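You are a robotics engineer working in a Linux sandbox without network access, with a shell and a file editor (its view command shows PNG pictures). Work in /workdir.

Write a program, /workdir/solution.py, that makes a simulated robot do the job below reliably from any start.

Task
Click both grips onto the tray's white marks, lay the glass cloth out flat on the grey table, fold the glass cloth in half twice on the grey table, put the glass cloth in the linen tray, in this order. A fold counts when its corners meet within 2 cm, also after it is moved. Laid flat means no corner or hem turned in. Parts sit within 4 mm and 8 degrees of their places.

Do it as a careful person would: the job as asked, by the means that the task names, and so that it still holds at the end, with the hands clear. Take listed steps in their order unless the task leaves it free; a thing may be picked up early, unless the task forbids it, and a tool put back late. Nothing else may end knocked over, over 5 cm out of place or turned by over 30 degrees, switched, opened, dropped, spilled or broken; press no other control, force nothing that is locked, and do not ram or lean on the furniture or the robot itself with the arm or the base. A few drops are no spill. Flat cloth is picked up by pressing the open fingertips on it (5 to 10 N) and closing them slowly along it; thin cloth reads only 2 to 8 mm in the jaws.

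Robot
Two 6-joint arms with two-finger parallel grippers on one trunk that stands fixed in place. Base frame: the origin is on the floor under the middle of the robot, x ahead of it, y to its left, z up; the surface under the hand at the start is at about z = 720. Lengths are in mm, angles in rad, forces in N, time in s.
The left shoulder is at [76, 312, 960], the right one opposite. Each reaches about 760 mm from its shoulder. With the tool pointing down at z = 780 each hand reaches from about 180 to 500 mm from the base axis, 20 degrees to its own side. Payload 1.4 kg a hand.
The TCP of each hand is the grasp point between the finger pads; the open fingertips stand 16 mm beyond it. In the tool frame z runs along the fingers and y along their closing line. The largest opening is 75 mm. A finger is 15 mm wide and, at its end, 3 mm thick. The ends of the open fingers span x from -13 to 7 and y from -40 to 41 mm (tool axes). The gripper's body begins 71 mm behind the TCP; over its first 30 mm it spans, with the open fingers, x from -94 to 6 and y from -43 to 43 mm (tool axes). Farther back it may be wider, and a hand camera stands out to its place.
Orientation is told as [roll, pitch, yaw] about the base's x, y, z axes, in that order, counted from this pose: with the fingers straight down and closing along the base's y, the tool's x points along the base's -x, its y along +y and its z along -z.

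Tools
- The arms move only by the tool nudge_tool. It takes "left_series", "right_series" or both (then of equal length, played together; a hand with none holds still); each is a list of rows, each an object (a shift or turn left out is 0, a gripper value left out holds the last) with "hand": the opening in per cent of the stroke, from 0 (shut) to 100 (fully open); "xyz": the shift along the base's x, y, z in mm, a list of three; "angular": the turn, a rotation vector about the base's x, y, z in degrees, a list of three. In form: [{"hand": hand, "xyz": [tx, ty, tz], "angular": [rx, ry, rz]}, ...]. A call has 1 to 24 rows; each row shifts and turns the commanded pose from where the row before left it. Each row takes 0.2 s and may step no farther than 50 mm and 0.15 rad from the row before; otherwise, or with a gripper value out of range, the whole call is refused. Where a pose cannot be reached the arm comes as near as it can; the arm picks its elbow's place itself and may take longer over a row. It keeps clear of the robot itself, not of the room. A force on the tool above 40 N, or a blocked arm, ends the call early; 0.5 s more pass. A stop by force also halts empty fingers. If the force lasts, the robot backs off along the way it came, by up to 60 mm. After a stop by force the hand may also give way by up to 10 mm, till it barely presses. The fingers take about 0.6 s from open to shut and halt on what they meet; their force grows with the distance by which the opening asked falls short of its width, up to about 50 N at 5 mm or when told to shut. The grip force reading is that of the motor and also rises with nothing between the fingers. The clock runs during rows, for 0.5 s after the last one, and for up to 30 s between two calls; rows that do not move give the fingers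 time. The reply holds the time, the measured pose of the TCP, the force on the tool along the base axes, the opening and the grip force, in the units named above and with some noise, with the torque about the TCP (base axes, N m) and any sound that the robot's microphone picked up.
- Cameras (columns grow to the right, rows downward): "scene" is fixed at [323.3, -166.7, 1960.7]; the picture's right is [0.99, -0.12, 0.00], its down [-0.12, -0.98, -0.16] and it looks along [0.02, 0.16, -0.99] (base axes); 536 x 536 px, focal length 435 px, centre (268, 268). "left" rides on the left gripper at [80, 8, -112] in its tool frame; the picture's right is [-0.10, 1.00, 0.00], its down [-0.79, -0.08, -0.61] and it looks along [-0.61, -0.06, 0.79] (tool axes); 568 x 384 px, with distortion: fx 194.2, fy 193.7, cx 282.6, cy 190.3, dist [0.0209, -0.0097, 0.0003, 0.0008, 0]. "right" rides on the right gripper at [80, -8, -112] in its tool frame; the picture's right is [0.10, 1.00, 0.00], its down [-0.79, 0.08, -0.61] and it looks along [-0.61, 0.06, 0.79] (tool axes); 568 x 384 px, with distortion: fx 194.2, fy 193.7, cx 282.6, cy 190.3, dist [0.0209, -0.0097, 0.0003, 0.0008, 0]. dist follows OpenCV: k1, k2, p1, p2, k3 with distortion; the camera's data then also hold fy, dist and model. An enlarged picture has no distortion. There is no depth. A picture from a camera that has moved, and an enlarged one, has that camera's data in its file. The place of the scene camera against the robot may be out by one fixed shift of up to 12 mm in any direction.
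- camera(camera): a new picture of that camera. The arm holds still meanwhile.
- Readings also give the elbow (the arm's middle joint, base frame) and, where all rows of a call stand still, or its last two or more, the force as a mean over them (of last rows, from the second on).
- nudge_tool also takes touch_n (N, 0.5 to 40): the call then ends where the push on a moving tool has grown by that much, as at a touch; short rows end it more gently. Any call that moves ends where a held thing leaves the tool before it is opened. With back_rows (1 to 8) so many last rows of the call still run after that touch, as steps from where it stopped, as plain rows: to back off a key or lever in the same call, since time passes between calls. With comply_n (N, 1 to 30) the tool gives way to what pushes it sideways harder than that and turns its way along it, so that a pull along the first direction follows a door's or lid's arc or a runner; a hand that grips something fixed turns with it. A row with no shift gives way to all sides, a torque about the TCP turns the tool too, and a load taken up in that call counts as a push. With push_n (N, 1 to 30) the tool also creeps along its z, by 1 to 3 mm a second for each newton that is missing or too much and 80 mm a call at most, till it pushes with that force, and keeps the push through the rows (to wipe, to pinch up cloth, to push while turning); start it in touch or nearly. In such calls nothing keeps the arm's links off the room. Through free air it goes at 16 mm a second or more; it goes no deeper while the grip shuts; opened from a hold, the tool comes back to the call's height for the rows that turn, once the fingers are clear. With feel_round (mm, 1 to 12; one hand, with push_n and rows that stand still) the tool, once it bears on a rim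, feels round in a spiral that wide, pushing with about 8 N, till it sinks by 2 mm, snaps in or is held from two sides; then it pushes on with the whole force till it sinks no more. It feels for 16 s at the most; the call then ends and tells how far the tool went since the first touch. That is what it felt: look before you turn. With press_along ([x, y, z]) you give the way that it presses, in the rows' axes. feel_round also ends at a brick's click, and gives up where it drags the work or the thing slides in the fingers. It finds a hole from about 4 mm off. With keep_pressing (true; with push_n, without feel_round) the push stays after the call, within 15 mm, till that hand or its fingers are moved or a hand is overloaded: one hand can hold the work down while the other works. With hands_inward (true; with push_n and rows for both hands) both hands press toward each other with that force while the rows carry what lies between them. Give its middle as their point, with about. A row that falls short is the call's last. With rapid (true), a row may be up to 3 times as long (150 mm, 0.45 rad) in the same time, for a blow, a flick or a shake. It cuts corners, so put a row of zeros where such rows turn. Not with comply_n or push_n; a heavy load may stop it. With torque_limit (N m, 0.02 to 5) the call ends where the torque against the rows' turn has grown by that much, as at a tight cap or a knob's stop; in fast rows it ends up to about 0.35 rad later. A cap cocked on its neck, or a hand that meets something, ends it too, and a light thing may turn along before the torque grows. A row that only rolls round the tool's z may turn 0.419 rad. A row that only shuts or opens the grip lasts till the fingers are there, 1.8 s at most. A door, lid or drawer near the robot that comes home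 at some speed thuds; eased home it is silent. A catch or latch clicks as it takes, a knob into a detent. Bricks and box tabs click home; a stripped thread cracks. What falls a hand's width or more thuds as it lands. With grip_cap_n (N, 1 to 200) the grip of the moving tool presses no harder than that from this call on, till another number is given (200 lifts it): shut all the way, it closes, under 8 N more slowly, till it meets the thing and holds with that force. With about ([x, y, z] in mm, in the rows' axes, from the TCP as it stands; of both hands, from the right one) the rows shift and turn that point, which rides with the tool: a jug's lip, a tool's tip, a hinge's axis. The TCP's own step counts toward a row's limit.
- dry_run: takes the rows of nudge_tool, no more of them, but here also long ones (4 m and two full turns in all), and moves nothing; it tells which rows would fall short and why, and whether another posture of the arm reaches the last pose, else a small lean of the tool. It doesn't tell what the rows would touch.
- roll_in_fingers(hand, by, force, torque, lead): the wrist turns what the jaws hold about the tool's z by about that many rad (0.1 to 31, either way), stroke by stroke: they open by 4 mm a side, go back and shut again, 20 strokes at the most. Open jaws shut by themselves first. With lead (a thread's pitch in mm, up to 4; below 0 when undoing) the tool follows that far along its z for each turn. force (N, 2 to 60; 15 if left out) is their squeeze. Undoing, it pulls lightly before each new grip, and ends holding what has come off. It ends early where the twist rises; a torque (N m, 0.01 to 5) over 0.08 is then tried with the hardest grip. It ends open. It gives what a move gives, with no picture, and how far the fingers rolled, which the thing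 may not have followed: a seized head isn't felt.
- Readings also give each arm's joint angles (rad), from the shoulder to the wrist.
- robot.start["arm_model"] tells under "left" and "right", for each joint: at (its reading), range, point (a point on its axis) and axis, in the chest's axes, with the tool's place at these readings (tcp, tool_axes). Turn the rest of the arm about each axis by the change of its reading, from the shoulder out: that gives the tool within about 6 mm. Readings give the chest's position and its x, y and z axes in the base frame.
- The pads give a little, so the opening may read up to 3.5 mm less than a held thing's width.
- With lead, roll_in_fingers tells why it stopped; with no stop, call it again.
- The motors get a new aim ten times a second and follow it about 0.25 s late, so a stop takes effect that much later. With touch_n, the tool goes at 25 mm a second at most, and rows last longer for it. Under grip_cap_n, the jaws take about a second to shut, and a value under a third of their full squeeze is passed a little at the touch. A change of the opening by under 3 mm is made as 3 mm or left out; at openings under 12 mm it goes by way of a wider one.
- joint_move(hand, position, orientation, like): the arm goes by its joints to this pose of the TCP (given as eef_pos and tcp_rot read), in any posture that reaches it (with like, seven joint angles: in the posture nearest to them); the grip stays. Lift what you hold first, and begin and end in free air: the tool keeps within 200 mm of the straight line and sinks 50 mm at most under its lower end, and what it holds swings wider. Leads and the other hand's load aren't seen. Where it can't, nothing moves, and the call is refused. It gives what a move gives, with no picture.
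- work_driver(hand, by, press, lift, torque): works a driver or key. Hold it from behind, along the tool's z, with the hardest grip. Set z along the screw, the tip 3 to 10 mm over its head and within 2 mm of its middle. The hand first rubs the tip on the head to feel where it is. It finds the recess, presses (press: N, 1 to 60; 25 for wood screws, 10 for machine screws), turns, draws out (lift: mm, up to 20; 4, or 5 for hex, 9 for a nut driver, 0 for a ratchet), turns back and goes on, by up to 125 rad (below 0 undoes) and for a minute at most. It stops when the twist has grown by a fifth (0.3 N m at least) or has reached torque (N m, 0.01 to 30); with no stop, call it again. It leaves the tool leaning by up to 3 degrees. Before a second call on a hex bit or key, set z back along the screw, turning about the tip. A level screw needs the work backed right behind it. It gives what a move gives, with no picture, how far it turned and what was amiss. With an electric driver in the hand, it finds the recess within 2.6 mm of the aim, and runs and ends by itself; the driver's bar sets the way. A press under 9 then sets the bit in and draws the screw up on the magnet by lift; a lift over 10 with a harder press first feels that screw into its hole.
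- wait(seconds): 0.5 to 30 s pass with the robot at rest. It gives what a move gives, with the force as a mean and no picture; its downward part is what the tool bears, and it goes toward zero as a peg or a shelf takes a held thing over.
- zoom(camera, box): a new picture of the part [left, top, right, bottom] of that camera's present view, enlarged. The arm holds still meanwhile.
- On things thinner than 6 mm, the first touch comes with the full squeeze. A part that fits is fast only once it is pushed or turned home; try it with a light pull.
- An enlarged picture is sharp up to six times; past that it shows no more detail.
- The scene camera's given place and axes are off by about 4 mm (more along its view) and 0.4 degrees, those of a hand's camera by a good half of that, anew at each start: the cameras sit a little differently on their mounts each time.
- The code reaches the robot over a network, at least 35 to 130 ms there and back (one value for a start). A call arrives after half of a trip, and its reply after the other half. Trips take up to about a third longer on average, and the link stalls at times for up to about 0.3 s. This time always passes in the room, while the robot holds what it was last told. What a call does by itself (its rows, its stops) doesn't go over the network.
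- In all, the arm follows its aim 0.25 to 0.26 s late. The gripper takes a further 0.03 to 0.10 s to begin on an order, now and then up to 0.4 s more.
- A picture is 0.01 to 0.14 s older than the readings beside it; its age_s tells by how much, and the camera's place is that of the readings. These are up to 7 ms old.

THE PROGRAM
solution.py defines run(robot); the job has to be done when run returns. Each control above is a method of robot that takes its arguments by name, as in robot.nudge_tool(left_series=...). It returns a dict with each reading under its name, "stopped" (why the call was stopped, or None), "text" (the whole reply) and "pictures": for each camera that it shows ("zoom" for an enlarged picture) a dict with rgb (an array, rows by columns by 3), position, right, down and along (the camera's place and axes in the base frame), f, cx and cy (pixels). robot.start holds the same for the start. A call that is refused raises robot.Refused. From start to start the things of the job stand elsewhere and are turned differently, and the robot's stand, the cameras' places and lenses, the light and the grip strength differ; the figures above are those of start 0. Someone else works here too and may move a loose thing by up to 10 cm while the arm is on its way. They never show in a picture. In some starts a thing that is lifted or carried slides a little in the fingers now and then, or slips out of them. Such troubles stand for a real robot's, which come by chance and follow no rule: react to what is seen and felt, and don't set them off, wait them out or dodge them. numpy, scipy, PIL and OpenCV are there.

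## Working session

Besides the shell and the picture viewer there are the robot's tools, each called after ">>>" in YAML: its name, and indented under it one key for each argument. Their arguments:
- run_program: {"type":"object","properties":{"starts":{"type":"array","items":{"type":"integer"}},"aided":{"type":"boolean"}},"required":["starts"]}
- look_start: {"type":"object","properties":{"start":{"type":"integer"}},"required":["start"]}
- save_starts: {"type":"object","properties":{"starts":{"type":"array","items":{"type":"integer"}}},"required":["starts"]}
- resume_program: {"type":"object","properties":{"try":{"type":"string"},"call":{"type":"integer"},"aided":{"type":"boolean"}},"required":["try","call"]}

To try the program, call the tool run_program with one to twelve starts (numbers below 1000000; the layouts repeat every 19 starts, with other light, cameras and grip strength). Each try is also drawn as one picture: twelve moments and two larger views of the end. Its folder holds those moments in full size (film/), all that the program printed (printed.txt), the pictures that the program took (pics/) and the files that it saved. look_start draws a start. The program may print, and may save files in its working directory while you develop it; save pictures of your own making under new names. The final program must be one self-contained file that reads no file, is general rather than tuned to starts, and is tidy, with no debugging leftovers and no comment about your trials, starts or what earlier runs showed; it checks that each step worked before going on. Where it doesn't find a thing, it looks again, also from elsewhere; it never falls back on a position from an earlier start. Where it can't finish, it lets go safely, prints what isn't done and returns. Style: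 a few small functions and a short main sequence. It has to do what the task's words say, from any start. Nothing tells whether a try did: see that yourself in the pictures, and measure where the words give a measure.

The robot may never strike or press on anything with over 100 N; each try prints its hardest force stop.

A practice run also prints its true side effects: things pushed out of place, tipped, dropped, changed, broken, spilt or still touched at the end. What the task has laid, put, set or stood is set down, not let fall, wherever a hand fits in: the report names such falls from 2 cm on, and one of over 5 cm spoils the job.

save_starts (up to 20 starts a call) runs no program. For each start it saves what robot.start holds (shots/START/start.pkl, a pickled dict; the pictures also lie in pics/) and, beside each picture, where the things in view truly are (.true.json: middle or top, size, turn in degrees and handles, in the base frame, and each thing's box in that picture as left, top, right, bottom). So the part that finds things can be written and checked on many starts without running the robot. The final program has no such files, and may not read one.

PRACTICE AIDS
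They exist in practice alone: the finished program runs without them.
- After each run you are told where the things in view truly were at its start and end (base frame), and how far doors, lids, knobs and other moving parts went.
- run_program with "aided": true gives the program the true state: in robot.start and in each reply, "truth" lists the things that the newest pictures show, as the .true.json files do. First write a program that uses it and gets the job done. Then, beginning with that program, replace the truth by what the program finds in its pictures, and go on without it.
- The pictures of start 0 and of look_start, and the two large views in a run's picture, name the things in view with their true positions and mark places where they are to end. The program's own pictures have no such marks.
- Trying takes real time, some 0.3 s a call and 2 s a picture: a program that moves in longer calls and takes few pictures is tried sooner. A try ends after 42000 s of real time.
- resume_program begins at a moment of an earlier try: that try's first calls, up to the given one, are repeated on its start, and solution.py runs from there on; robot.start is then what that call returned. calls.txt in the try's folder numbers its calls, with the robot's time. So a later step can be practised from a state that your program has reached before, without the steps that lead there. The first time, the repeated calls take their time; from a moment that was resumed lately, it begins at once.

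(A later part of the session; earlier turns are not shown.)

```bash
cd /workdir; cat src/0_dev.py src/2_vision.py src/4_see.py src/5_cloth.py dev/s1.py
```

```text
# DEV-BEGIN
import pickle, time, builtins
LOG = open("log.txt", "a", buffering=1) if __name__ != "__main__" else None
def print(*a, **k):
    builtins.print(*a, **k, file=LOG)
def notes(reply):
    extra = [l for l in reply["text"].split("\n") if not l.startswith(("t:", "left_", "right_", "chest", "left joints allow", "right joints allow", "stops so far"))]
    if extra: print("   note:", reply["t"], [e[:150] for e in extra])

COUNT = [0]
def save(name, image):
    COUNT[0] += 1
    cv2.imwrite(f"d{COUNT[0]:03d}_{name}.png", np.clip(image[:, :, ::-1], 0, 255).astype(np.uint8))

def show_fit(rig, hand, view, points, change, after, fitted, seen, before):
    e = rig.error(hand, rig.joints(hand)); sd = np.sqrt(np.diag(after))
    print(f"   locate#{COUNT[0] + 1}", hand, "chg", change[:3], np.degrees(change[3:]), "err", e[:3], np.degrees(e[3:]), "sd", sd[:3], np.degrees(sd[3:]), "fit", fitted, "/", seen, "chi", round(change @ np.linalg.solve(before, change), 1))
    im = view.image.copy()
    for q in view.pixels(points)[::3]:
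        if 0 <= q[0] < im.shape[1] - 1 and 0 <= q[1] < im.shape[0] - 1: im[int(q[1] + 0.5), int(q[0] + 0.5)] = (255, 0, 0)
    save("loc_" + hand, im)

def show(rig, tag, hands=HANDS):
    for h in hands:
        print(f"{tag} t={rig.now['t']} {h}", rig.pose(h).pos, "lag", rig.read(h).pos - rig.aim[h].pos, np.degrees(turn_between(rig.aim[h].rot, rig.read(h).rot)), "F", np.array(rig.now[h + "_contact_force"]), "w", rig.width(h))

def true_things(rig, name):
    return [x for x in (getattr(rig, "truth", None) or []) if x["name"] == name]

def true_corners(rig):
    for t in true_things(rig, "glass cloth"):
        c = np.array(t["own_corners"])
        print("   TRUE cloth", c.astype(int).tolist(), t["lies_open"], t["top_z"], "01,12,23,30,02,13:", np.array([norm(c[i] - c[j]) for i, j in ((0, 1), (1, 2), (2, 3), (3, 0), (0, 2), (1, 3))]), {k: v for k, v in t.items() if k not in ("name", "centre", "corners", "own_corners", "top_z", "lies_open")})
        return c

def dump(rig):
    print("STATE", repr(dict(state=rig.calibration.state.round(5).tolist())))

def true_grips(rig, tag=""):
    trays = [t for t in true_things(rig, "linen tray") if "centre" in t]
    for g in true_things(rig, "tray grip"):
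        if trays and (not tag or g["centre"][2] > 740):
            t = trays[0]; d = np.array(g["centre"]) - t["centre"]
            print("   TRUE grip", tag, "in tray", np.array([d @ heading(t["yaw"] + 90), d @ heading(t["yaw"] + 180)]), g["foot_top_z"], "yaw", wrap(g["yaw"] - t["yaw"], 180), "tilt", g["tilt"], "tray", t["centre"][:2], t["yaw"] + 90)
# DEV-END


# ---------------------------------------------------------------- pictures

class View:
    """A picture, freed of distortion and colour cast, with its camera."""

    def __init__(self, picture):
        self.centre = np.array(picture["position"], float)
        self.axes = np.array([picture["right"], picture["down"], picture["along"]], float).T
        self.focal = np.array([picture["f"], picture.get("fy", picture["f"])])
        self.middle = np.array([picture["cx"], picture["cy"]]) - 0.5
        rgb = picture["rgb"]
        if "dist" in picture:
            lens = np.array([[self.focal[0], 0, self.middle[0]], [0, self.focal[1], self.middle[1]], [0, 0, 1]])
            rgb = cv2.undistort(rgb, lens, np.array(picture["dist"], float))
        image = cv2.GaussianBlur(rgb.astype(np.float32), (0, 0), 0.7)
        some = image.reshape(-1, 3)[::5]
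        grey = some[(np.ptp(some, axis=1) < 0.22 * some.max(1)) & (some.max(1) > 70)]
        cast = np.median(grey / grey.mean(1, keepdims=True), axis=0) if len(grey) > 200 else np.ones(3)
        self.image = (image / cast).astype(np.float32)
        self.scored = {None: self.image}

    def moved(self, pivot, change):
        """The same picture with its camera shifted, and turned about a pivot."""
        view, spin = copy.copy(self), turn(change[3:])
        view.centre, view.axes = pivot + change[:3] + spin @ (self.centre - pivot), spin @ self.axes
        return view

    def pixels(self, points):
        local = (np.asarray(points, float) - self.centre) @ self.axes
        return local[..., :2] / np.maximum(local[..., 2:], 1.0) * self.focal + self.middle

    def sample(self, points, score=None):
        """The picture's colours, or a score of them, at a two-dimensional array of points."""
        where = self.pixels(points).astype(np.float32)
        if score not in self.scored:
            self.scored[score] = score(self.image)
        return cv2.remap(self.scored[score], where[..., 0], where[..., 1], cv2.INTER_LINEAR)


def grid(centre, half, degrees=0.0, step=1.0):
    """Level points round a centre, out to half[0] along a bearing and half[1] across it."""
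    along, across = (np.arange(-reach, reach + step / 2, step) for reach in np.broadcast_to(half, 2))
    return centre + along[:, None, None] * heading(degrees) + across[None, :, None] * heading(degrees + 90)


def greenness(image):
    return (image[..., 1] - image[..., 0]) / (image[..., 1] + image[..., 0] + 20) - 0.09


def lightness(image):
    return image.mean(-1)


def saturation(image):
    return (image[..., 1] - image[..., 2]) / (image[..., 1] + image[..., 2] + 20)


def yellow_hue(image):
    red, green, blue = np.moveaxis(image, -1, 0)
    return np.minimum(saturation(image) - 0.07, (0.4 * (green - blue) - np.abs(red - 1.08 * green)) / (green + 20))


def tray_colour(image):
    colours = image[yellow_hue(image) > 0]
    if len(colours) < 500:
        raise Trouble("the tray is not in sight")
    return np.median(colours[colours[:, 1] > 0.75 * np.percentile(colours[:, 1], 95)], axis=0)


def yellowness(image):
    _, green, blue = tray_colour(image)
    return np.minimum(2 * yellow_hue(image), 0.4 * ((image[..., 1] - image[..., 2]) / (green - blue) - 0.4))


def darkness(image):
    return np.minimum(0.58 - image[..., 1] / tray_colour(image)[1], 0.32 - saturation(image))


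def biggest(mask):
    labels, count = ndimage.label(mask)
    return labels == 1 + np.argmax(np.bincount(labels.ravel())[1:]) if count else mask


def borders(score):
    """Where a score changes sign: places as (column, row), and unit normals that point uphill."""
    inside = score > 0
    rows, cols = np.nonzero(inside & ~ndimage.binary_erosion(inside, border_value=1))
    slopes = np.gradient(cv2.GaussianBlur(np.tanh(12 * score), (0, 0), 1.5))
    normals = np.c_[slopes[1][rows, cols], slopes[0][rows, cols]]
    normals /= norm(normals, axis=1, keepdims=True) + 1e-9
    return np.c_[cols, rows] - 0.45 * normals, normals


def clear_of_fingers(view, pose, width, places):
    """Which places of a hand's picture are neither at its margin nor at the gripper."""
    tip = view.pixels(pose.pos + TIP * pose.rot[:, 2])
    across, below = (places - tip).T
    inside = (places > 5).all(1) & (places < np.array(view.image.shape[1::-1]) - 6).all(1)
    return inside & ((below < -8) | (np.abs(across) > 0.72 * width + 20 + 1.05 * below))


def drawn(view, points, tangents):
    """An anticlockwise outline as a view shows it: places and inward normals."""
    places = view.pixels(points)
    along = view.pixels(points + tangents) - places
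    return places, np.c_[along[:, 1], -along[:, 0]] / (norm(along, axis=1, keepdims=True) + 1e-9)


def align(places, normals, draw, prior, blur=1.0):
    """Fit draw(change) -> (places, normals) to seen borders: the change, its covariance, the number that fit."""
    root = np.linalg.cholesky(prior)
    guess = np.zeros(len(root))
    for gate in (40, 28, 20, 14, 10, 7, 5, 4, 3, 2.5, 2, 2):
        model, front = draw(root @ guess)
        weight = 2.0 * gate + 4
        far, near = cKDTree(np.c_[model, weight * front]).query(np.c_[places, weight * normals])
        miss = ((places - model[near]) * front[near]).sum(1)
        trust = (far < 1.5 * gate + 4) / (1 + (2.5 * miss / gate) ** 2) ** 2 / (blur * (1.0 + gate)) ** 2
        slopes = np.array([((draw(root @ guess + 0.01 * way)[0] - model)[near] * front[near]).sum(1) * 100 for way in root.T])
        certainty = (slopes * trust) @ slopes.T + np.eye(len(root))
        guess += np.linalg.solve(certainty, (slopes * trust) @ miss - guess)
    return root @ guess, root @ np.linalg.solve(certainty, root.T), int(((np.abs(miss) < 1.5) & (far < 7)).sum())



# ---------------------------------------------------------------- seeing the cloth

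CLOTH_LEVEL = TABLE + 2
LONG, SHORT = 450.0, 320.0
STRIPE, PERIOD = 14.0, 80.0  # white stripes run along the long side, the first one on its very edge

Corner = namedtuple("Corner", "score place inward hand hemmed")
Corner.__doc__ = "A corner that lies open. Looking inward along its short edge, it is on the side of that hand."


def side_of(hand):
    return 1 if hand == "left" else -1


def box_means(image, step):
    """A function that gives, for each cell, the mean over a box at given distances (mm) from it."""
    pad = int(100 / step)
    sums = cv2.integral(np.pad(image.astype(np.float32), pad, mode="edge"))

    def mean(rows, cols):
        (top, bottom), (left, right) = (sorted(round(mm / step) + pad for mm in span) for span in (rows, cols))
        part = lambda row, col: sums[row:row + image.shape[0], col:col + image.shape[1]]
        return (part(bottom, right) - part(top, right) - part(bottom, left) + part(top, left)) / ((bottom - top) * (right - left))

    return mean


def find_corners(view, centre, half, bearings, step=2.0):
    """Corners of the cloth: a square green patch with bare table beyond it, told apart by the nearest stripe."""
    found = []
    for inward in bearings:
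        points = grid(at(centre, CLOTH_LEVEL), half, inward, step)
        green, light = box_means(view.sample(points, greenness) > 0, step), box_means(view.sample(points, lightness) + 1, step)
        for hand in HANDS:
            way = -side_of(hand) * np.array([1, 1])
            square = (green((0, 12), way * (0, 44)) + green((0, 16), way * (0, 10)) - 1 - green((-10, 0), way * (0, 44))
                      - 2 * green((-26, -10), way * (-10, 44)) - green((-10, 16), way * (-10, 0)))
            bare = np.maximum(light((-26, -18), way * (2, 42)), light((-12, -2), way * (-12, -4)))
            hem = light((-10, -4), way * (2, 42)) / bare - 1
            stripe = green((20, 58), way * (2, 30)) - green((68, 78), way * (2, 30))
            for hemmed, score in ((True, square - 5 * np.maximum(0.09 - hem, 0)), (False, square - 0.5 * (1 - stripe) - 5 * np.maximum(hem - 0.05, 0))):
                for cell in np.argwhere((score > 0.6) & (score == ndimage.maximum_filter(score, 9))):
                    place = points[tuple(cell)] - step / 2 * (heading(inward) + heading(inward + 90)) - hemmed * STRIPE * heading(inward)
                    found.append(Corner(score[tuple(cell)], place, wrap(inward), hand, hemmed))
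    best = []
    for corner in sorted(found, key=lambda corner: -corner.score):
        if all(norm(corner.place - other.place) > 30 for other in best):
            best.append(corner)
    return best


class Cloth:
    """The cloth as the scene camera shows it."""

    def __init__(self, rig, centre=(480, -130), half=(330, 440)):
        points = grid(at(centre, CLOTH_LEVEL), half, step=3)
        green = rig.look(centre, max(half)).sample(points, greenness) > 0
        green = biggest(ndimage.binary_dilation(ndimage.binary_opening(green), iterations=4)) & green
        if green.sum() < 500:
            raise Trouble("the cloth is not in sight")
        low, high = points[green].min(0), points[green].max(0)
        self.middle, self.half = (low + high) / 2, (high - low)[:2] / 2 + 45
        self.view = rig.look(self.middle, self.half.max())
        self.points = grid(self.middle, self.half)
        self.green = self.view.sample(self.points, greenness)
        self.mask = self.silhouette()
        save("cloth", (self.view.sample(self.points) * np.where(self.mask & ~ndimage.binary_erosion(self.mask), 0, 1)[..., None])[::-1, ::-1]); true_corners(rig)  # DEV

    def silhouette(self):
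        """Green, and what is next to it and lighter than the table."""
        green = biggest(ndimage.binary_dilation(self.green > 0, iterations=10)) & (self.green > 0)
        gap, colours = ndimage.distance_transform_edt(~green), self.view.sample(self.points)
        light = lightness(colours)
        table = (gap > 22) & (np.ptp(colours, axis=2) < 0.15 * light) & (light > 0.6 * np.median(light[gap > 22]))
        ground = ndimage.gaussian_filter(light * table, 20) / (ndimage.gaussian_filter(table * 1.0, 20) + 1e-6)
        mask = ndimage.binary_closing(green | (gap < 18) & (light > 1.07 * ground), iterations=3)
        return biggest(ndimage.binary_opening(ndimage.binary_fill_holes(mask), iterations=2))

    def outline(self, view):
        """The borders of the green, for a cloth that lies level."""
        places, normals = borders(self.green)
        points = self.points[0, 0] + np.c_[places[:, ::-1], np.zeros(len(places))]
        return points, np.c_[normals[:, 0], -normals[:, 1], np.zeros(len(places))]

    def corners(self):
        found = find_corners(self.view, self.middle, norm(self.half), range(0, 360, 6))
        print("   corners", [(round(k.score, 2), k.place[:2].astype(int).tolist(), k.inward, k.hand, k.hemmed) for k in found])  # DEV
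        return [corner for corner in found if corner.score > 0.8]


# ---------------------------------------------------------------- handling the cloth

TOUCH = TABLE + TIP  # the TCP's height when the fingertips stand on the table
PINCH = 34.0  # the opening with which a pinch begins
INSET = (23.0, 14.0)  # from a corner to its pinch: along the long edge, and inward
NEAR_EDGE = 315.0  # where the spread cloth is to begin, clear of the trunk


def sight_tray(rig, tray):
    """Learn both arms' errors from the tray, in postures like those for the cloth."""
    for hand in HANDS:
        for across, z, degrees, lean in ((-190, 880, 40, 25), (-170, 830, 15, 30)):
            place = tray.point(-110, across, z)
            rig.travel({hand: Pose(np.r_[max(place[0], 335), place[1:]], facing(degrees, lean))})
            rig.locate(hand, tray.outline, yellowness)
        park(rig, [hand])


def leaning(rig, hand, place, degrees, leans=(30, 38, 46)):
    """The tool at a place with the first lean that reaches it."""
    for lean in leans:
        pose = Pose(place, facing(degrees, lean))
        if rig.reaches(hand, pose) and rig.reaches(hand, raised(pose, 60)):
            return pose
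    raise Trouble("a place on the cloth is out of reach")


def pinch(rig, goals, opening=PINCH):
    """Press the open fingertips on the cloth, shut them slowly and lift a little."""
    hands = list(goals)
    rig.settle({h: raised(goal, 9) for h, goal in goals.items()}, within=1.3)
    rig.move({h: raised(goal, 1) for h, goal in goals.items()}, step=8)
    rig.press(goals, 10)
    before = {h: rig.pose(h) for h in hands}  # DEV
    rig.jaws(hands, *np.linspace(opening, 12, 4)[1:], 0)
    for h in hands: print("   pinch", h, "off", before[h].pos - goals[h].pos, "tilt", np.degrees([before[h].rot[2, 1], rig.pose(h).rot[2, 1]]), "drift", round((rig.pose(h).pos - before[h].pos) @ goals[h].rot[:, 1], 1), "F", rig.now[h + "_contact_force"], "w", rig.width(h))  # DEV
    rig.move({h: [goal, raised(goal, 25)] for h, goal in goals.items()}, step=15)
    print("   widths", [rig.width(h) for h in hands])  # DEV
    if min(rig.width(h) for h in hands) < 0.8:
        raise Trouble("a pinch did not take")


def corner_pose(rig, hand, corner):
    place = corner.place - side_of(corner.hand) * INSET[0] * heading(corner.inward + 90) + INSET[1] * heading(corner.inward)
    return leaning(rig, hand, at(place, TOUCH), corner.inward)


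def pinch_corners(rig, corners):
    """Pinch a corner with each of the given hands, after a close look at it."""
    rig.jaws(list(corners), PINCH)
    above = {h: corner_pose(rig, h, corner) for h, corner in corners.items()}
    rig.travel({h: raised(pose, 110) for h, pose in above.items()})
    rig.move({h: raised(pose, 60) for h, pose in above.items()})
    goals = {}
    for hand, corner in corners.items():
        view = rig.glance(hand)
        seen = find_corners(view, corner.place, 90, corner.inward + np.arange(-12, 13, 3), step=1.0)
        print("   close", hand, [(round(k.score, 2), (k.place - corner.place)[:2].round(1).tolist(), k.inward, k.hand, k.hemmed) for k in seen])  # DEV
        seen = [other for other in seen if other[3:] == corner[3:] and norm(other.place - corner.place) < 30]
        if not seen:
            raise Trouble("the corner is no longer there")
        goals[hand] = corner_pose(rig, hand, seen[0])
    pinch(rig, goals)


def release(rig, goals, outward):
    """Stand the fingertips on the table and open them so that they smooth the pinched pleat outward."""
    rig.move({h: raised(goal, 2) for h, goal in goals.items()}, step=10)
    rig.press(goals, 4)
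    for opening in (22, 44):
        rows = {h: [{"hand": 100 * opening / STROKE, "xyz": (11 * outward[h]).tolist()}] for h in goals}
        rig.aim.update({h: Pose(rig.aim[h].pos + 11 * outward[h], rig.aim[h].rot) for h in goals})
        rig.play({h: row + [{}] for h, row in rows.items()})
    rig.move({h: Pose(goal.pos + 22 * outward[h] + 30 * UP, goal.rot) for h, goal in goals.items()}, step=15)
    park(rig, list(goals))


def draw_out(rig, hand, corner, target):
    """Draw a corner out of the heap to a place where it lies open."""
    pinch_corners(rig, {hand: corner})
    start, end = rig.pose(hand), leaning(rig, hand, at(target, TOUCH), 0)
    outward = side_of(corner.hand) * heading(90)
    approach = unit(outward - heading(0))
    top = Pose(at((start.pos + end.pos) / 2, TOUCH + 130), end.rot)
    rig.move({hand: [top, Pose(end.pos - 70 * approach + 25 * UP, end.rot), raised(end, 8)]}, step=25)
    release(rig, {hand: end}, {hand: outward})


def hang_and_lay(rig, corners, middle):
    """Lift the cloth by two corners till it hangs free, and draw it down over the table."""
    pinch_corners(rig, corners)
    span = LONG - 2 * INSET[0] - PINCH + 16

    def both(x, z, lean, span=span):
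        return {h: Pose(np.array([x, middle + side_of(h) * span / 2, z]), facing(0, lean)) for h in HANDS}

    def path(*stages):
        return {h: [stage[h] for stage in stages] for h in HANDS}

    high, end = TOUCH + SHORT + 10, NEAR_EDGE + INSET[1]
    far = next(x for x in range(int(end + SHORT + 60), 400, -10) if all(rig.reaches(h, pose) for h, pose in both(x, high, 70).items()))
    rig.move(path(both(430, TOUCH + 170, 45, span - 30), both(520, high, 65, span - 10), both(far, high, 70)), step=25)
    show(rig, f"hung {far}"); rig.robot.camera(camera="scene")  # DEV
    rig.move(path(both(end + 50, TOUCH + 25, 35), both(end, TOUCH + 8, 30)), step=20)
    show(rig, "laid")  # DEV
    release(rig, both(end, TOUCH, 30), {h: side_of(h) * heading(90) for h in HANDS})

def run(robot):
    rig = Rig(robot)
    park(rig)
    tray = find_tray(rig, (NEAR, FAR))
    sight_tray(rig, tray)
    middle = min(0, tray.point(0, -125, 0)[1] - 275)
    try:
        cs = Cloth(rig).corners()
        draw_out(rig, "right", [c for c in cs if c.hand == "left"][0], (390, min(middle + 170, 80)))
        cs = Cloth(rig).corners()
        hang_and_lay(rig, {h: [c for c in cs if c.hand == h and c.hemmed][0] for h in HANDS}, middle)
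    except (Trouble, IndexError) as t:
        builtins.print("FAILED", t)
        let_go(rig, HANDS)
    Cloth(rig).corners()
    dump(rig)
```

```bash
cd /workdir; cat src/3_tray.py; cat mk.sh mont.py; ls runs/019_start9 runs/019_start9/pics | head -80
```

```text
# ---------------------------------------------------------------- the tray and its grips

FLOOR, RIM, WALL = TABLE + 5, TABLE + 40, 4.0
GRIP_LENGTH, GRIP_WIDTH, GRIP_HEIGHT = 80.0, 14.0, 22.0
SLOT = 12.0  # how far a grip goes down over the rim
GRASP = 20.0  # from a held grip's foot up to the TCP
CARRY = RIM + GRASP + 9
NEAR, FAR = -1, 1


class Tray(namedtuple("Tray", "centre yaw bare")):
    """The tray's place, and the sides whose white marks are in view."""

    HALF = np.array([165.0, 125.0])

    def point(self, along, across, z):
        return at(self.centre, z) + along * heading(self.yaw) + across * heading(self.yaw + 90)

    def local(self, places):
        return (places - at(self.centre, 0)) @ np.c_[heading(self.yaw), heading(self.yaw + 90)]

    def mark(self, side):
        return self.point(side * (self.HALF[0] - WALL / 2), 0, RIM)

    def level_under(self, place):
        """The height at which a grip's foot stands there."""
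        beyond = (np.abs(self.local(place)) - self.HALF).max()
        return FLOOR if beyond < -8 else TABLE if beyond > 6 else RIM - SLOT + 2

    def outline(self, view):
        """The yellow silhouette: the rim where a wall is seen from within, else the wall's foot, and the marks' ends."""
        radius, points, tangents = 20.0, [], []
        for quarter, signs in enumerate(((1, 1), (-1, 1), (-1, -1), (1, -1))):
            hub, start = self.point(*(self.HALF - radius) * signs, 0), self.yaw + 90 * quarter
            steps = [(angle, 0.0) for angle in range(0, 90, 6)] + [(90, run) for run in np.arange(0, 2 * (self.HALF[quarter % 2] - radius), 2.0)]
            points += [hub + radius * heading(start + angle) + run * heading(start + 180) for angle, run in steps]
            tangents += [heading(start + angle + 90) for angle, _ in steps]
        points, tangents = np.array(points), np.array(tangents)
        points[:, 2] = np.where(np.cross(tangents, view.centre - points)[:, 2] > 0, RIM - 1, TABLE + 2)
        yellow = np.abs(self.local(points)[:, 1]) > GRIP_LENGTH / 2 + 6
        pieces = [(points[yellow], tangents[yellow])]
        for side in self.bare:
            for end in (-1, 1):
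                over = np.array([self.point(side * (self.HALF[0] - min(run, WALL)), end * GRIP_LENGTH / 2, RIM - max(run - WALL, 0)) for run in range(14)])
                pieces.append((over[:-1], -side * end * np.diff(over, axis=0)))
        return [np.vstack(part) for part in zip(*pieces)]


def find_tray(rig, bare=()):
    points = grid(at((450, 250), RIM), 400, step=4)
    yellow = biggest(ndimage.binary_opening(rig.look(points[100, 100], 400).sample(points, yellowness) > 0, iterations=2))
    if yellow.sum() * 16 < 2 * Tray.HALF.prod():
        raise Trouble("the tray is not in sight")
    centre, size, angle = cv2.minAreaRect(points[yellow][:, :2].astype(np.float32))
    rough = np.r_[centre, wrap(angle + 90 * (size[0] < size[1]), 180)]
    view = rig.look(centre, 210)

    def tray(change):
        return Tray(rough[:2] + change[:2], rough[2] + change[2], tuple(bare))

    change = align(*borders(yellowness(view.image)), lambda c: drawn(view, *tray(c).outline(view)), np.diag([15.0, 15.0, 5.0]) ** 2)[0]
    print("   tray", tray(change).centre, round(tray(change).yaw, 2), [(t["centre"], t["yaw"] + 90) for t in true_things(rig, "linen tray") if "centre" in t])  # DEV
    return tray(change)


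def find_grips(view, centre, half):
    """The middles and bearings of dark bars of a grip's size."""
    points = grid(centre, half, step=0.5)
    dark = view.sample(points, darkness)
    labels, count = ndimage.label(ndimage.binary_opening(dark > 0, iterations=7))
    found = []
    for label in range(1, count + 1):
        blob = points[labels == label]
        spreads, axes = np.linalg.eigh(np.cov(blob[:, :2].T))
        width, length = np.sqrt(12 * np.abs(spreads))
        if 10 < width < 32 and 68 < length < 100 and len(blob) / 4 > 0.85 * width * length and np.percentile(dark[labels == label], 85) > 0.12:
            print("      grip", blob.mean(0), round(width, 1), round(length, 1), round(bearing(axes[:, 1]), 1), round(np.percentile(dark[labels == label], 85), 2))  # DEV
            found.append((blob.mean(0), bearing(axes[:, 1])))
    return found


def astride(rig, place, line):
    """The left tool upright at a place, set to close across a line."""
    poses = [Pose(place, facing(wrap(line + 90, 180) - 90 + half)) for half in (0, 180)]
    poses = [pose for pose in poses if rig.reaches("left", pose) and rig.reaches("left", raised(pose, 30))]
    if not poses:
        raise Trouble("a place on the tray is out of reach")
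    return min(poses, key=lambda pose: abs(rig.arms["left"].solve(pose)[0][5]) + 0.2 * norm(turn_between(pose.rot, rig.pose("left").rot)))


def holds_grip(rig):
    return abs(rig.width("left") - GRIP_WIDTH + 1) < 2.5


def grasp(rig, goal):
    """Come down astride a grip and shut the fingers on it."""
    rig.jaws(["left"], 34)
    rig.settle({"left": raised(goal, 26)}, within=2)
    rig.settle({"left": goal}, within=2, tries=1)
    rig.jaws(["left"], 0)
    if not holds_grip(rig):
        raise Trouble("the fingers did not get the grip")


def pick_grip(rig, tray, centre, line):
    """Take a grip by its middle and lift it just over the rim's height."""
    foot = tray.level_under(centre)
    goal = astride(rig, at(centre, foot + GRASP), line)
    rig.jaws(["left"], 60)
    for height in (100, 55):
        rig.travel({"left": raised(goal, height)})
        view = rig.locate("left", tray.outline, yellowness)
    seen = [grip for grip in find_grips(view, at(centre, foot + GRIP_HEIGHT / 2), 70) if norm((grip[0] - centre)[:2]) < 20]
    if not seen:
        raise Trouble("the grip is no longer there")
    centre, line = seen[0]
    goal = Pose(at(centre, foot + GRASP), turn(np.radians(wrap(line - bearing(goal.rot[:, 0]), 180)) * UP) @ goal.rot)
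    grasp(rig, goal)
    rig.move({"left": Pose(at(centre, CARRY), goal.rot)}, step=20)


def held_middle(view, pose):
    """How far the middle of the held grip lies from the TCP, judged by its sides and its end under the camera."""
    line = bearing(-pose.rot[:, 0])
    top = grid(pose.pos - 27 * heading(line) + (GRIP_HEIGHT - GRASP - 1) * UP, (6, 16), line, 0.25)
    dark = biggest(view.sample(top, darkness) > 0)
    if abs(dark.mean() * 32 - GRIP_WIDTH) > 4:
        raise Trouble("the grip does not lie straight in the fingers")
    across = (top[dark].mean(0) - pose.pos) @ heading(line + 90)
    foot = grid(pose.pos - 40 * heading(line) + across * heading(line + 90) - GRASP * UP, (25, 16), line, 0.25)
    ends = np.where(biggest(view.sample(foot, darkness) > 0), (foot - pose.pos) @ heading(line), 0.0).min(0)
    along = np.sort(ends)[12] + GRIP_LENGTH / 2
    print("      held", round(along, 1), round(across, 1), "width", round(dark.mean() * 32, 1))  # DEV
    return along * heading(line) + across * heading(line + 90)


def mark_middle(view, tray, side, line):
    """The middle of a white mark, judged by its end under the camera."""
    colours = view.sample(grid(tray.mark(side) - GRIP_LENGTH / 2 * heading(line) - UP, (15, 0.5), line, 0.25)).mean(1)
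    whiteness = colours[:, 2] / (colours[:, 1] + 1)
    bare, white = np.median(whiteness[:12]), np.median(whiteness[-12:])
    print("      mark", round(15 - 30 * np.mean(whiteness > (bare + white) / 2), 1), round(bare, 2), round(white, 2))  # DEV
    if white - bare < 0.15:
        raise Trouble("the white mark is not in sight")
    return tray.mark(side) + (15 - 30 * np.mean(whiteness > (bare + white) / 2)) * heading(line)


def line_up(rig, tray, side):
    """Bring the held grip over a mark; gives the pose in which it would sit home."""
    over = astride(rig, at(tray.mark(side), CARRY), tray.yaw + 90)
    rig.travel({"left": Pose(over.pos - 45 * side * heading(tray.yaw), over.rot)})
    view, along = rig.locate("left", tray.outline, yellowness), -over.rot[:, 0]
    seat = mark_middle(view, tray, side, bearing(along)) - held_middle(view, rig.pose("left")) + (GRASP - SLOT) * UP
    rig.settle({"left": Pose(seat + (SLOT + 7) * UP, over.rot)}, within=2.5)
    before = rig.pose("left").pos
    rig.locate("left", tray._replace(bare=[other for other in tray.bare if other != side]).outline, yellowness)
    return Pose(seat + along * (along @ (rig.pose("left").pos - before)), over.rot)


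def slot_on(rig, seat):
    """Lower the held grip over the rim; where it lands on the rim's top, try a little to each side."""
    for offset in (0, 1.4, -1.4, 2.8, -2.8):
        goal = Pose(seat.pos + offset * seat.rot[:, 1], seat.rot)
        rig.settle({"left": raised(goal, SLOT + 4)}, within=0.8)
        rig.glance("left"); true_grips(rig, "over")  # DEV
        for force in (2, 9):
            rig.press({"left": raised(goal, 5)}, force)
            print(f"      in {offset} {force}", rig.pose('left').pos - goal.pos)  # DEV
            if rig.pose("left").pos[2] < seat.pos[2] + 0.6 * SLOT:
                return goal
    raise Trouble("the grip would not go over the rim")


def press_home(rig, seat, clicks):
    """Press till the grip snaps, which it does only right on its mark."""
    for offset in (0, 2.5, -2.5, 5, -5):
        goal = Pose(seat.pos + offset * seat.rot[:, 0], seat.rot)
        if rig.clicks == clicks:
            rig.settle({"left": raised(goal, 5)}, within=1.2, tries=3)
        with suppress(Trouble):
            for force in (9, 16, 22, 27):
                if rig.clicks == clicks:
                    rig.press({"left": goal}, force)
                    print(f"      press {offset} {force}", rig.pose('left').pos - goal.pos, rig.now["left_contact_force"][2])  # DEV


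def fit_grip(rig, tray, side):
    """Take the nearest loose grip and click it on; one that will not go on is stood back in the tray."""
    grips = find_grips(rig.look(tray.centre, 270), at(tray.centre, FLOOR + GRIP_HEIGHT / 2), 260)
    loose = [grip for grip in grips if all(norm(grip[0] - tray.mark(done)) > 45 for done in (NEAR, FAR) if done not in tray.bare)]
    if not loose:
        raise Trouble("no loose grip is in sight")
    pick_grip(rig, tray, *min(loose, key=lambda grip: (tray.level_under(grip[0]) == TABLE, norm(grip[0] - tray.mark(side)))))
    clicks, why = rig.clicks, "the grip did not snap on"
    try:
        press_home(rig, slot_on(rig, line_up(rig, tray, side)), clicks)
    except Trouble as trouble:
        why = str(trouble)
    if rig.clicks == clicks:
        if holds_grip(rig):
            places = at(rig.pose("left").pos, CARRY), tray.point(0, 0, CARRY), tray.point(0, 0, FLOOR + GRASP)
            rig.move({"left": [Pose(place, rig.pose("left").rot) for place in places]}, step=15)
        raise Trouble(why)


def slide_tray(rig, tray, vector):
    """Slide the tray by its near grip."""
    goal = astride(rig, tray.mark(NEAR) + (GRASP - SLOT) * UP, tray.yaw + 90)
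    rig.travel({"left": raised(goal, 50)})
    rig.locate("left", tray.outline, yellowness)
    grasp(rig, goal)
    rig.settle({"left": Pose(goal.pos + vector, goal.rot)}, within=4, tries=2)


def pull_needed(rig, tray):
    """How far the tray has to come nearer for its far mark to be within easy reach."""
    for pull in range(0, 200, 5):
        with suppress(Trouble):
            astride(rig, at(tray.mark(FAR), CARRY) + (25 - pull) * heading(0), tray.yaw + 90)
            return pull
    raise Trouble("the tray is out of reach")


def fit_grips(rig):
    """Click on the near grip and then the far one; for that one the tray is drawn within reach, and put back."""
    bare, pulled = [NEAR, FAR], 0.0
    for _ in range(12):
        try:
            tray = find_tray(rig, bare)
            true_grips(rig)  # DEV
            pull = pull_needed(rig, tray) if bare == [FAR] else 0 if bare else -pulled
            if abs(pull) > 12:
                slide_tray(rig, tray, -pull * heading(0))
                pulled += pull
            elif bare:
                fit_grip(rig, tray, bare[0])
                bare.pop(0)
            else:
                return
        except Trouble as trouble:
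            print(f"Looking again: {trouble}.")
        let_go(rig, ["left"])
    raise Trouble("the grips would not go on")
#!/bin/bash
cat "$@" > /workdir/solution.py; python3 -m py_compile /workdir/solution.py && echo built; date
import sys,cv2,numpy as np,os
# usage: mont.py out cols width files...
out,cols,w=sys.argv[1],int(sys.argv[2]),int(sys.argv[3])
ims=[]
for f in sys.argv[4:]:
    im=cv2.imread(f)
    s=w/im.shape[1]
    im=cv2.resize(im,None,fx=s,fy=s,interpolation=cv2.INTER_AREA if s<1 else cv2.INTER_CUBIC)
    cv2.putText(im,os.path.basename(f)[:-4],(4,16),0,0.5,(0,0,255),1)
    ims.append(im[:,:w])
rows=[]
for i in range(0,len(ims),cols):
    r=ims[i:i+cols]; h=max(x.shape[0] for x in r)
    row=np.zeros((h,w*cols,3),np.uint8)
    for j,x in enumerate(r): row[:x.shape[0],j*w:j*w+x.shape[1]]=x
    rows.append(row)
cv2.imwrite(out,np.vstack(rows))
runs/019_start9:
calls.txt
d001_loc_left.png
d002_loc_left.png
d003_loc_right.png
d004_loc_right.png
d005_cloth.png
d006_cloth.png
d007_cloth.png
film
film.png
log.txt
pics
printed.txt
solution.py

runs/019_start9/pics:
000_left.json
000_left.png
000_right.json
000_right.png
000_scene.json
000_scene.png
003_zoom.json
003_zoom.png
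004_zoom.json
004_zoom.png
007_left.json
007_left.png
009_left.json
009_left.png
014_right.json
014_right.png
016_right.json
016_right.png
020_zoom.json
020_zoom.png
021_zoom.json
021_zoom.png
026_right.json
026_right.png
045_zoom.json
045_zoom.png
046_zoom.json
046_zoom.png
051_left.json
051_left.png
052_right.json
052_right.png
063_scene.json
063_scene.png
074_zoom.json
074_zoom.png
075_zoom.json
075_zoom.png
```

```bash
cd /workdir; for s in 0 9 17; do echo == $s; cut -c1-330 runs/019_start$s/log.txt; done; nproc
```

```text
== 0
   tray [442.5 254.3] -0.39 [([442.0, 261.0, 740.0], 0.0)]
   locate#1 left chg [-5.2 -7.7  1.3] [ 2.   2.  -3.2] err [0. 0. 0.] [0. 0. 0.] sd [2.6 1.1 5.2] [0.8 0.7 0.4] fit 267 / 467 chi 4.2
   locate#2 left chg [-1.9  1.9 -1.5] [0.2 0.3 0.3] err [-3.9 -7.9 -0.2] [ 2.4  1.6 -3.1] sd [1.5 0.6 3.2] [0.5 0.3 0.3] fit 427 / 865 chi 0.7
   locate#3 right chg [ 1.4 -7.6 -4. ] [-2.4 -0.8  0.8] err [  2.5 -11.4   0.3] [0. 0. 0.] sd [2.3 1.5 4.5] [0.6 0.6 0.4] fit 241 / 300 chi 1.2
   locate#4 right chg [-0.5  0.8 -0.7] [-0.2 -0.3 -0.1] err [  3.7 -19.6  -3.6] [-2.6 -0.8  0.8] sd [1.5 0.6 3.2] [0.6 0.4 0.3] fit 416 / 760 chi 0.8
   TRUE cloth [[434, -154, 721], [576, -178, 721], [482, -300, 743], [325, -360, 722]] 0.3 784.0 01,12,23,30,02,13: [144.  155.6 169.4 233.1 155.3 310. ] {}
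   corners [(np.float64(0.9), [324, -364], -30.0, 'right', True), (np.float64(0.89), [434, -159], -24.0, 'left', True), (np.float64(0.66), [417, -201], -18.0, 'right', True)]
   close right [(np.float64(0.98), [-19.0, -84.5], np.float64(-15.0), 'left', True), (np.float64(0.88), [-8.1, -13.7], np.float64(-18.0), 'left', True), (np.float64(0.62), [-22.0, -53.1], np.float64(-21.0), 'right', True)]
   pinch right off [-4.8 -1.3 -4.1] tilt [-0.5 -0.6] drift 0.1 F [0.0, 0.8, 11.9] w 2.8
   widths [2.5]
   TRUE cloth [[380, 82, 721], [582, -73, 721], [492, -266, 723], [305, -387, 722]] 0.59 760.0 01,12,23,30,02,13: [254.6 213.  222.7 475.  365.6 418.7] {}
   corners [(np.float64(0.91), [306, -390], -6.0, 'right', True), (np.float64(0.66), [378, 70], -12.0, 'left', True)]
   TRUE cloth [[380, 82, 721], [582, -73, 721], [492, -266, 723], [305, -387, 722]] 0.59 760.0 01,12,23,30,02,13: [254.6 213.  222.7 475.  365.6 418.7] {}
   corners [(np.float64(0.93), [306, -390], -6.0, 'right', True), (np.float64(0.66), [378, 70], -12.0, 'left', True)]
STATE {'state': [0.00704, 0.00099, -0.00394, 0.03883, -0.00315, -0.0468, 0.00275, 0.00627, 0.0045, 0.01283, 0.03274, -0.02654, 2.19314, -10.86315, 0.13]}
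== 9
   tray [498.  220.8] -2.04 [([505.0, 218.0, 740.0], -2.0)]
   locate#1 left chg [-8.7 -4.2 -2.1] [-0.6  1.1  1. ] err [0. 0. 0.] [0. 0. 0.] sd [2.9 1.3 5.7] [0.8 0.7 0.4] fit 235 / 416 chi 1.0
   locate#2 left chg [-2.7  1.4 -0.1] [ 0.2  0.  -0. ] err [-8.9 -4.5 -2.8] [-0.8  1.2  0.6] sd [1.6 0.5 3.2] [0.6 0.3 0.3] fit 447 / 847 chi 0.5
   locate#3 right chg [-2.5 -7.9 -5.5] [-2.3  0.6  0.7] err [-5.8 -2.5  0. ] [0. 0. 0.] sd [2.4 1.7 4.7] [0.7 0.6 0.4] fit 226 / 274 chi 1.0
   locate#4 right chg [ 2.3 -0.   0.9] [-0.4  0.3  0.2] err [ -8.3 -11.1  -5.8] [-2.6  0.6  0.6] sd [1.6 0.7 3.6] [0.6 0.4 0.3] fit 401 / 718 chi 1.1
   TRUE cloth [[484, -204, 721], [626, -228, 721], [532, -350, 743], [375, -410, 722]] 0.3 784.0 01,12,23,30,02,13: [144.  155.6 169.4 233.1 155.3 310. ] {}
   corners [(np.float64(0.93), [362, -411], -30.0, 'right', True), (np.float64(0.9), [473, -204], -24.0, 'left', True)]
   close right [(np.float64(0.96), [-17.4, -77.9], np.float64(-18.0), 'left', True), (np.float64(0.88), [-6.9, -9.9], np.float64(-18.0), 'left', True)]
   pinch right off [-1.5  1.1 -1.3] tilt [-0.2 -1.3] drift -5.9 F [-1.0, 0.0, 12.7] w 2.6
   widths [2.6]
   TRUE cloth [[391, 37, 721], [624, -150, 722], [533, -320, 726], [348, -450, 722]] 0.66 765.0 01,12,23,30,02,13: [298.8 192.9 226.1 488.9 384.2 407.6] {}
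   corners [(np.float64(0.93), [381, 37], -12.0, 'left', True), (np.float64(0.92), [336, -452], 0.0, 'right', True)]
   close left [(np.float64(0.87), [-4.5, -9.1], np.float64(-6.0), 'left', True)]
   close right [(np.float64(0.94), [-4.5, -12.5], np.float64(0.0), 'right', True)]
   pinch left off [-1.  -1.2 -0.2] tilt [ 0.1 -0.6] drift -4.3 F [-1.0, -0.2, 12.4] w 3.4
   pinch right off [-1.9 -1.   0.3] tilt [-0.7 -0.3] drift 0.6 F [-0.5, 1.0, 12.5] w 2.4
   widths [3.1, 2.4]
hung 659 t=83.8 left [ 656.9   11.2 1065.5] lag [-2.8 -1.1 -0.3] [-0.  -0.  -0.3] F [-11.6   7.4  -5. ] w 2.2
hung 659 t=83.8 right [ 656.2 -371.5 1066.4] lag [-2.6  0.  -0.3] [0.3 0.2 0.1] F [-6.5 -0.2 -2.1] w 2.4
laid t=89.4 left [333.7  13.7 744.9] lag [4.2 1.6 1.4] [-0.3 -1.   0.5] F [-1.9  2.   1.5] w 2.2
laid t=89.4 right [ 328.9 -370.7  742.9] lag [ 0.4  1.  -1.5] [ 0.3 -0.4  0.1] F [ 2.7  0.3 -2.2] w 2.4
   TRUE cloth [[331, 58, 721], [638, 72, 721], [663, -420, 721], [328, -402, 721]] 0.91 744.0 01,12,23,30,02,13: [307.3 492.6 335.5 460.  582.  566.4] {}
   corners [(np.float64(0.98), [317, -402], 0.0, 'right', True), (np.float64(0.94), [627, 73], -162.0, 'right', False), (np.float64(0.88), [650, -422], 174.0, 'left', False), (np.float64(0.85), [321, 57], 0.0, 'left', True), (np.float64(0.72), [543, 71], -72.0, 'left', True), (np.float64(0.69), [321, 0], 0.0, 'right', True)]
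STATE {'state': [0.01039, -9e-05, 0.00649, 0.01699, -0.01476, 0.03032, -0.00324, 0.00543, -0.00177, 0.03915, 0.01146, -0.02581, -3.11189, -0.60528, 0.06936]}
== 17
   tray [412.9 364.7] -1.48 [([397.0, 372.0, 740.0], -1.0)]
   locate#1 left chg [ 13.9 -27.4   3.7] [-3.7 -4.2  3.9] err [0. 0. 0.] [0. 0. 0.] sd [4.4 1.4 4.7] [0.6 0.6 0.6] fit 280 / 559 chi 7.9
   locate#2 left chg [-3.5  3.4 -3.8] [ 0.6  0.  -0. ] err [ 13.9 -26.6   4.7] [-3.8 -4.   3.7] sd [4.7 0.5 3.1] [0.5 0.4 0.4] fit 324 / 605 chi 2.1
   locate#3 right chg [12.  -0.2  5. ] [ 1.1 -1.1 -1.1] err [ -3.7 -13.7  -0.4] [0. 0. 0.] sd [1.6 1.2 4. ] [0.5 0.5 0.3] fit 327 / 611 chi 1.6
   locate#4 right chg [-2.1  0.3 -4.6] [-0.1  0.4  0. ] err [  8.4 -13.3   4.7] [ 1.2 -1.1 -1. ] sd [1.1 0.8 3.5] [0.6 0.4 0.3] fit 361 / 696 chi 1.8
   TRUE cloth [[384, -54, 721], [526, -78, 721], [432, -200, 743], [275, -260, 722]] 0.3 784.0 01,12,23,30,02,13: [144.  155.6 169.4 233.1 155.3 310. ] {}
   corners [(np.float64(0.94), [395, -63], -24.0, 'left', True), (np.float64(0.9), [283, -267], -36.0, 'right', True), (np.float64(0.64), [378, -108], -18.0, 'right', True), (np.float64(0.61), [537, -88], -126.0, 'left', False)]
   close right [(np.float64(0.97), [-17.7, -85.7], np.float64(-12.0), 'left', True), (np.float64(0.87), [-5.3, -12.4], np.float64(-21.0), 'left', True), (np.float64(0.68), [-19.2, -54.2], np.float64(-18.0), 'right', True)]
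   pinch right off [-3.6 -0.1 -2.4] tilt [-0.7 -1.3] drift -1.2 F [-1.0, -1.1, 11.8] w 1.4
   widths [1.3]
   TRUE cloth [[374, 125, 721], [510, 19, 722], [441, -166, 724], [273, -247, 722]] 0.45 764.0 01,12,23,30,02,13: [172.4 197.5 186.5 385.5 298.6 356.3] {}
   corners [(np.float64(0.91), [385, 116], 0.0, 'left', True), (np.float64(0.9), [280, -255], -30.0, 'right', True)]
   note: 55.6 ["right hand out of reach, approached as far as the arm can: row 2 (row 2: the arm would meet the robot's body; short by 4.0 mm and 0.0 rad)"]
   note: 61.7 ['the right forearm leant on something, up to 16 N']
   TRUE cloth [[374, 125, 721], [510, 19, 722], [441, -166, 724], [273, -247, 722]] 0.45 764.0 01,12,23,30,02,13: [172.4 197.5 186.5 385.5 298.6 356.3] {}
   corners [(np.float64(0.94), [280, -255], -30.0, 'right', True), (np.float64(0.88), [383, 113], 6.0, 'left', True)]
STATE {'state': [-0.00023, 0.00349, 0.00531, -0.06884, 0.0005, 0.07472, -0.00966, 0.00068, 0.00112, -0.02252, 0.00593, 0.00626, -1.56002, -14.75093, -0.48876]}
2
```

```bash
cd /workdir; python3 mont.py m.png 3 520 runs/019_start9/d005_cloth.png runs/019_start9/d006_cloth.png runs/019_start9/d007_cloth.png runs/019_start0/d006_cloth.png runs/019_start17/d006_cloth.png runs/019_start9/pics/063_scene.png
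```

```text
(no output)
```

View /workdir/m.png

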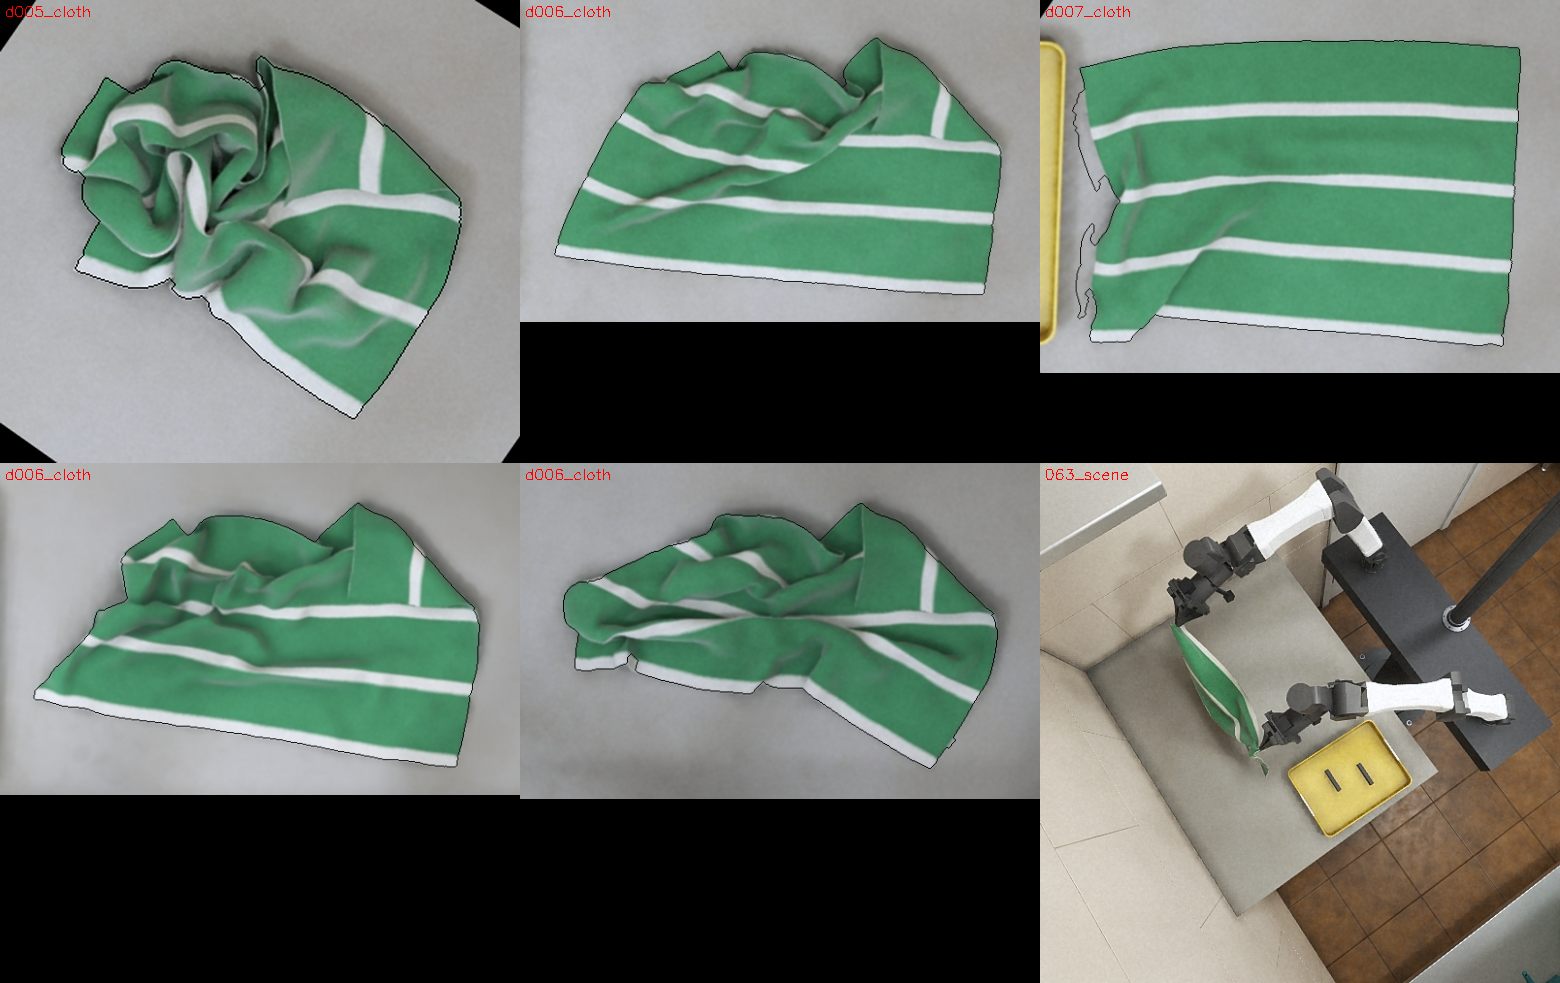

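```bash
cd /workdir; r=runs/019_start9; python3 mont.py m.png 2 780 $r/d001_loc_left.png $r/d004_loc_right.png $r/pics/051_left.png $r/pics/052_right.png; cat $r/calls.txt | cut -c1-100 | sed -n 38,62p
```

```text
38 56.8 s zoom
39 59.8 s nudge_tool
40 63.1 s nudge_tool
41 64.1 s nudge_tool
42 64.2 s camera
43 64.4 s camera
44 65.9 s nudge_tool
45 66.7 s nudge_tool
46 67.7 s nudge_tool
47 70.1 s nudge_tool
48 76.9 s nudge_tool
49 78.8 s nudge_tool
50 83.8 s nudge_tool
51 83.9 s camera
52 89.4 s nudge_tool
53 90.3 s nudge_tool
54 91.7 s nudge_tool
55 92.7 s nudge_tool
56 93.7 s nudge_tool
57 95.1 s nudge_tool
58 96.1 s nudge_tool
59 99.1 s nudge_tool
60 99.2 s zoom
61 99.3 s zoom
```

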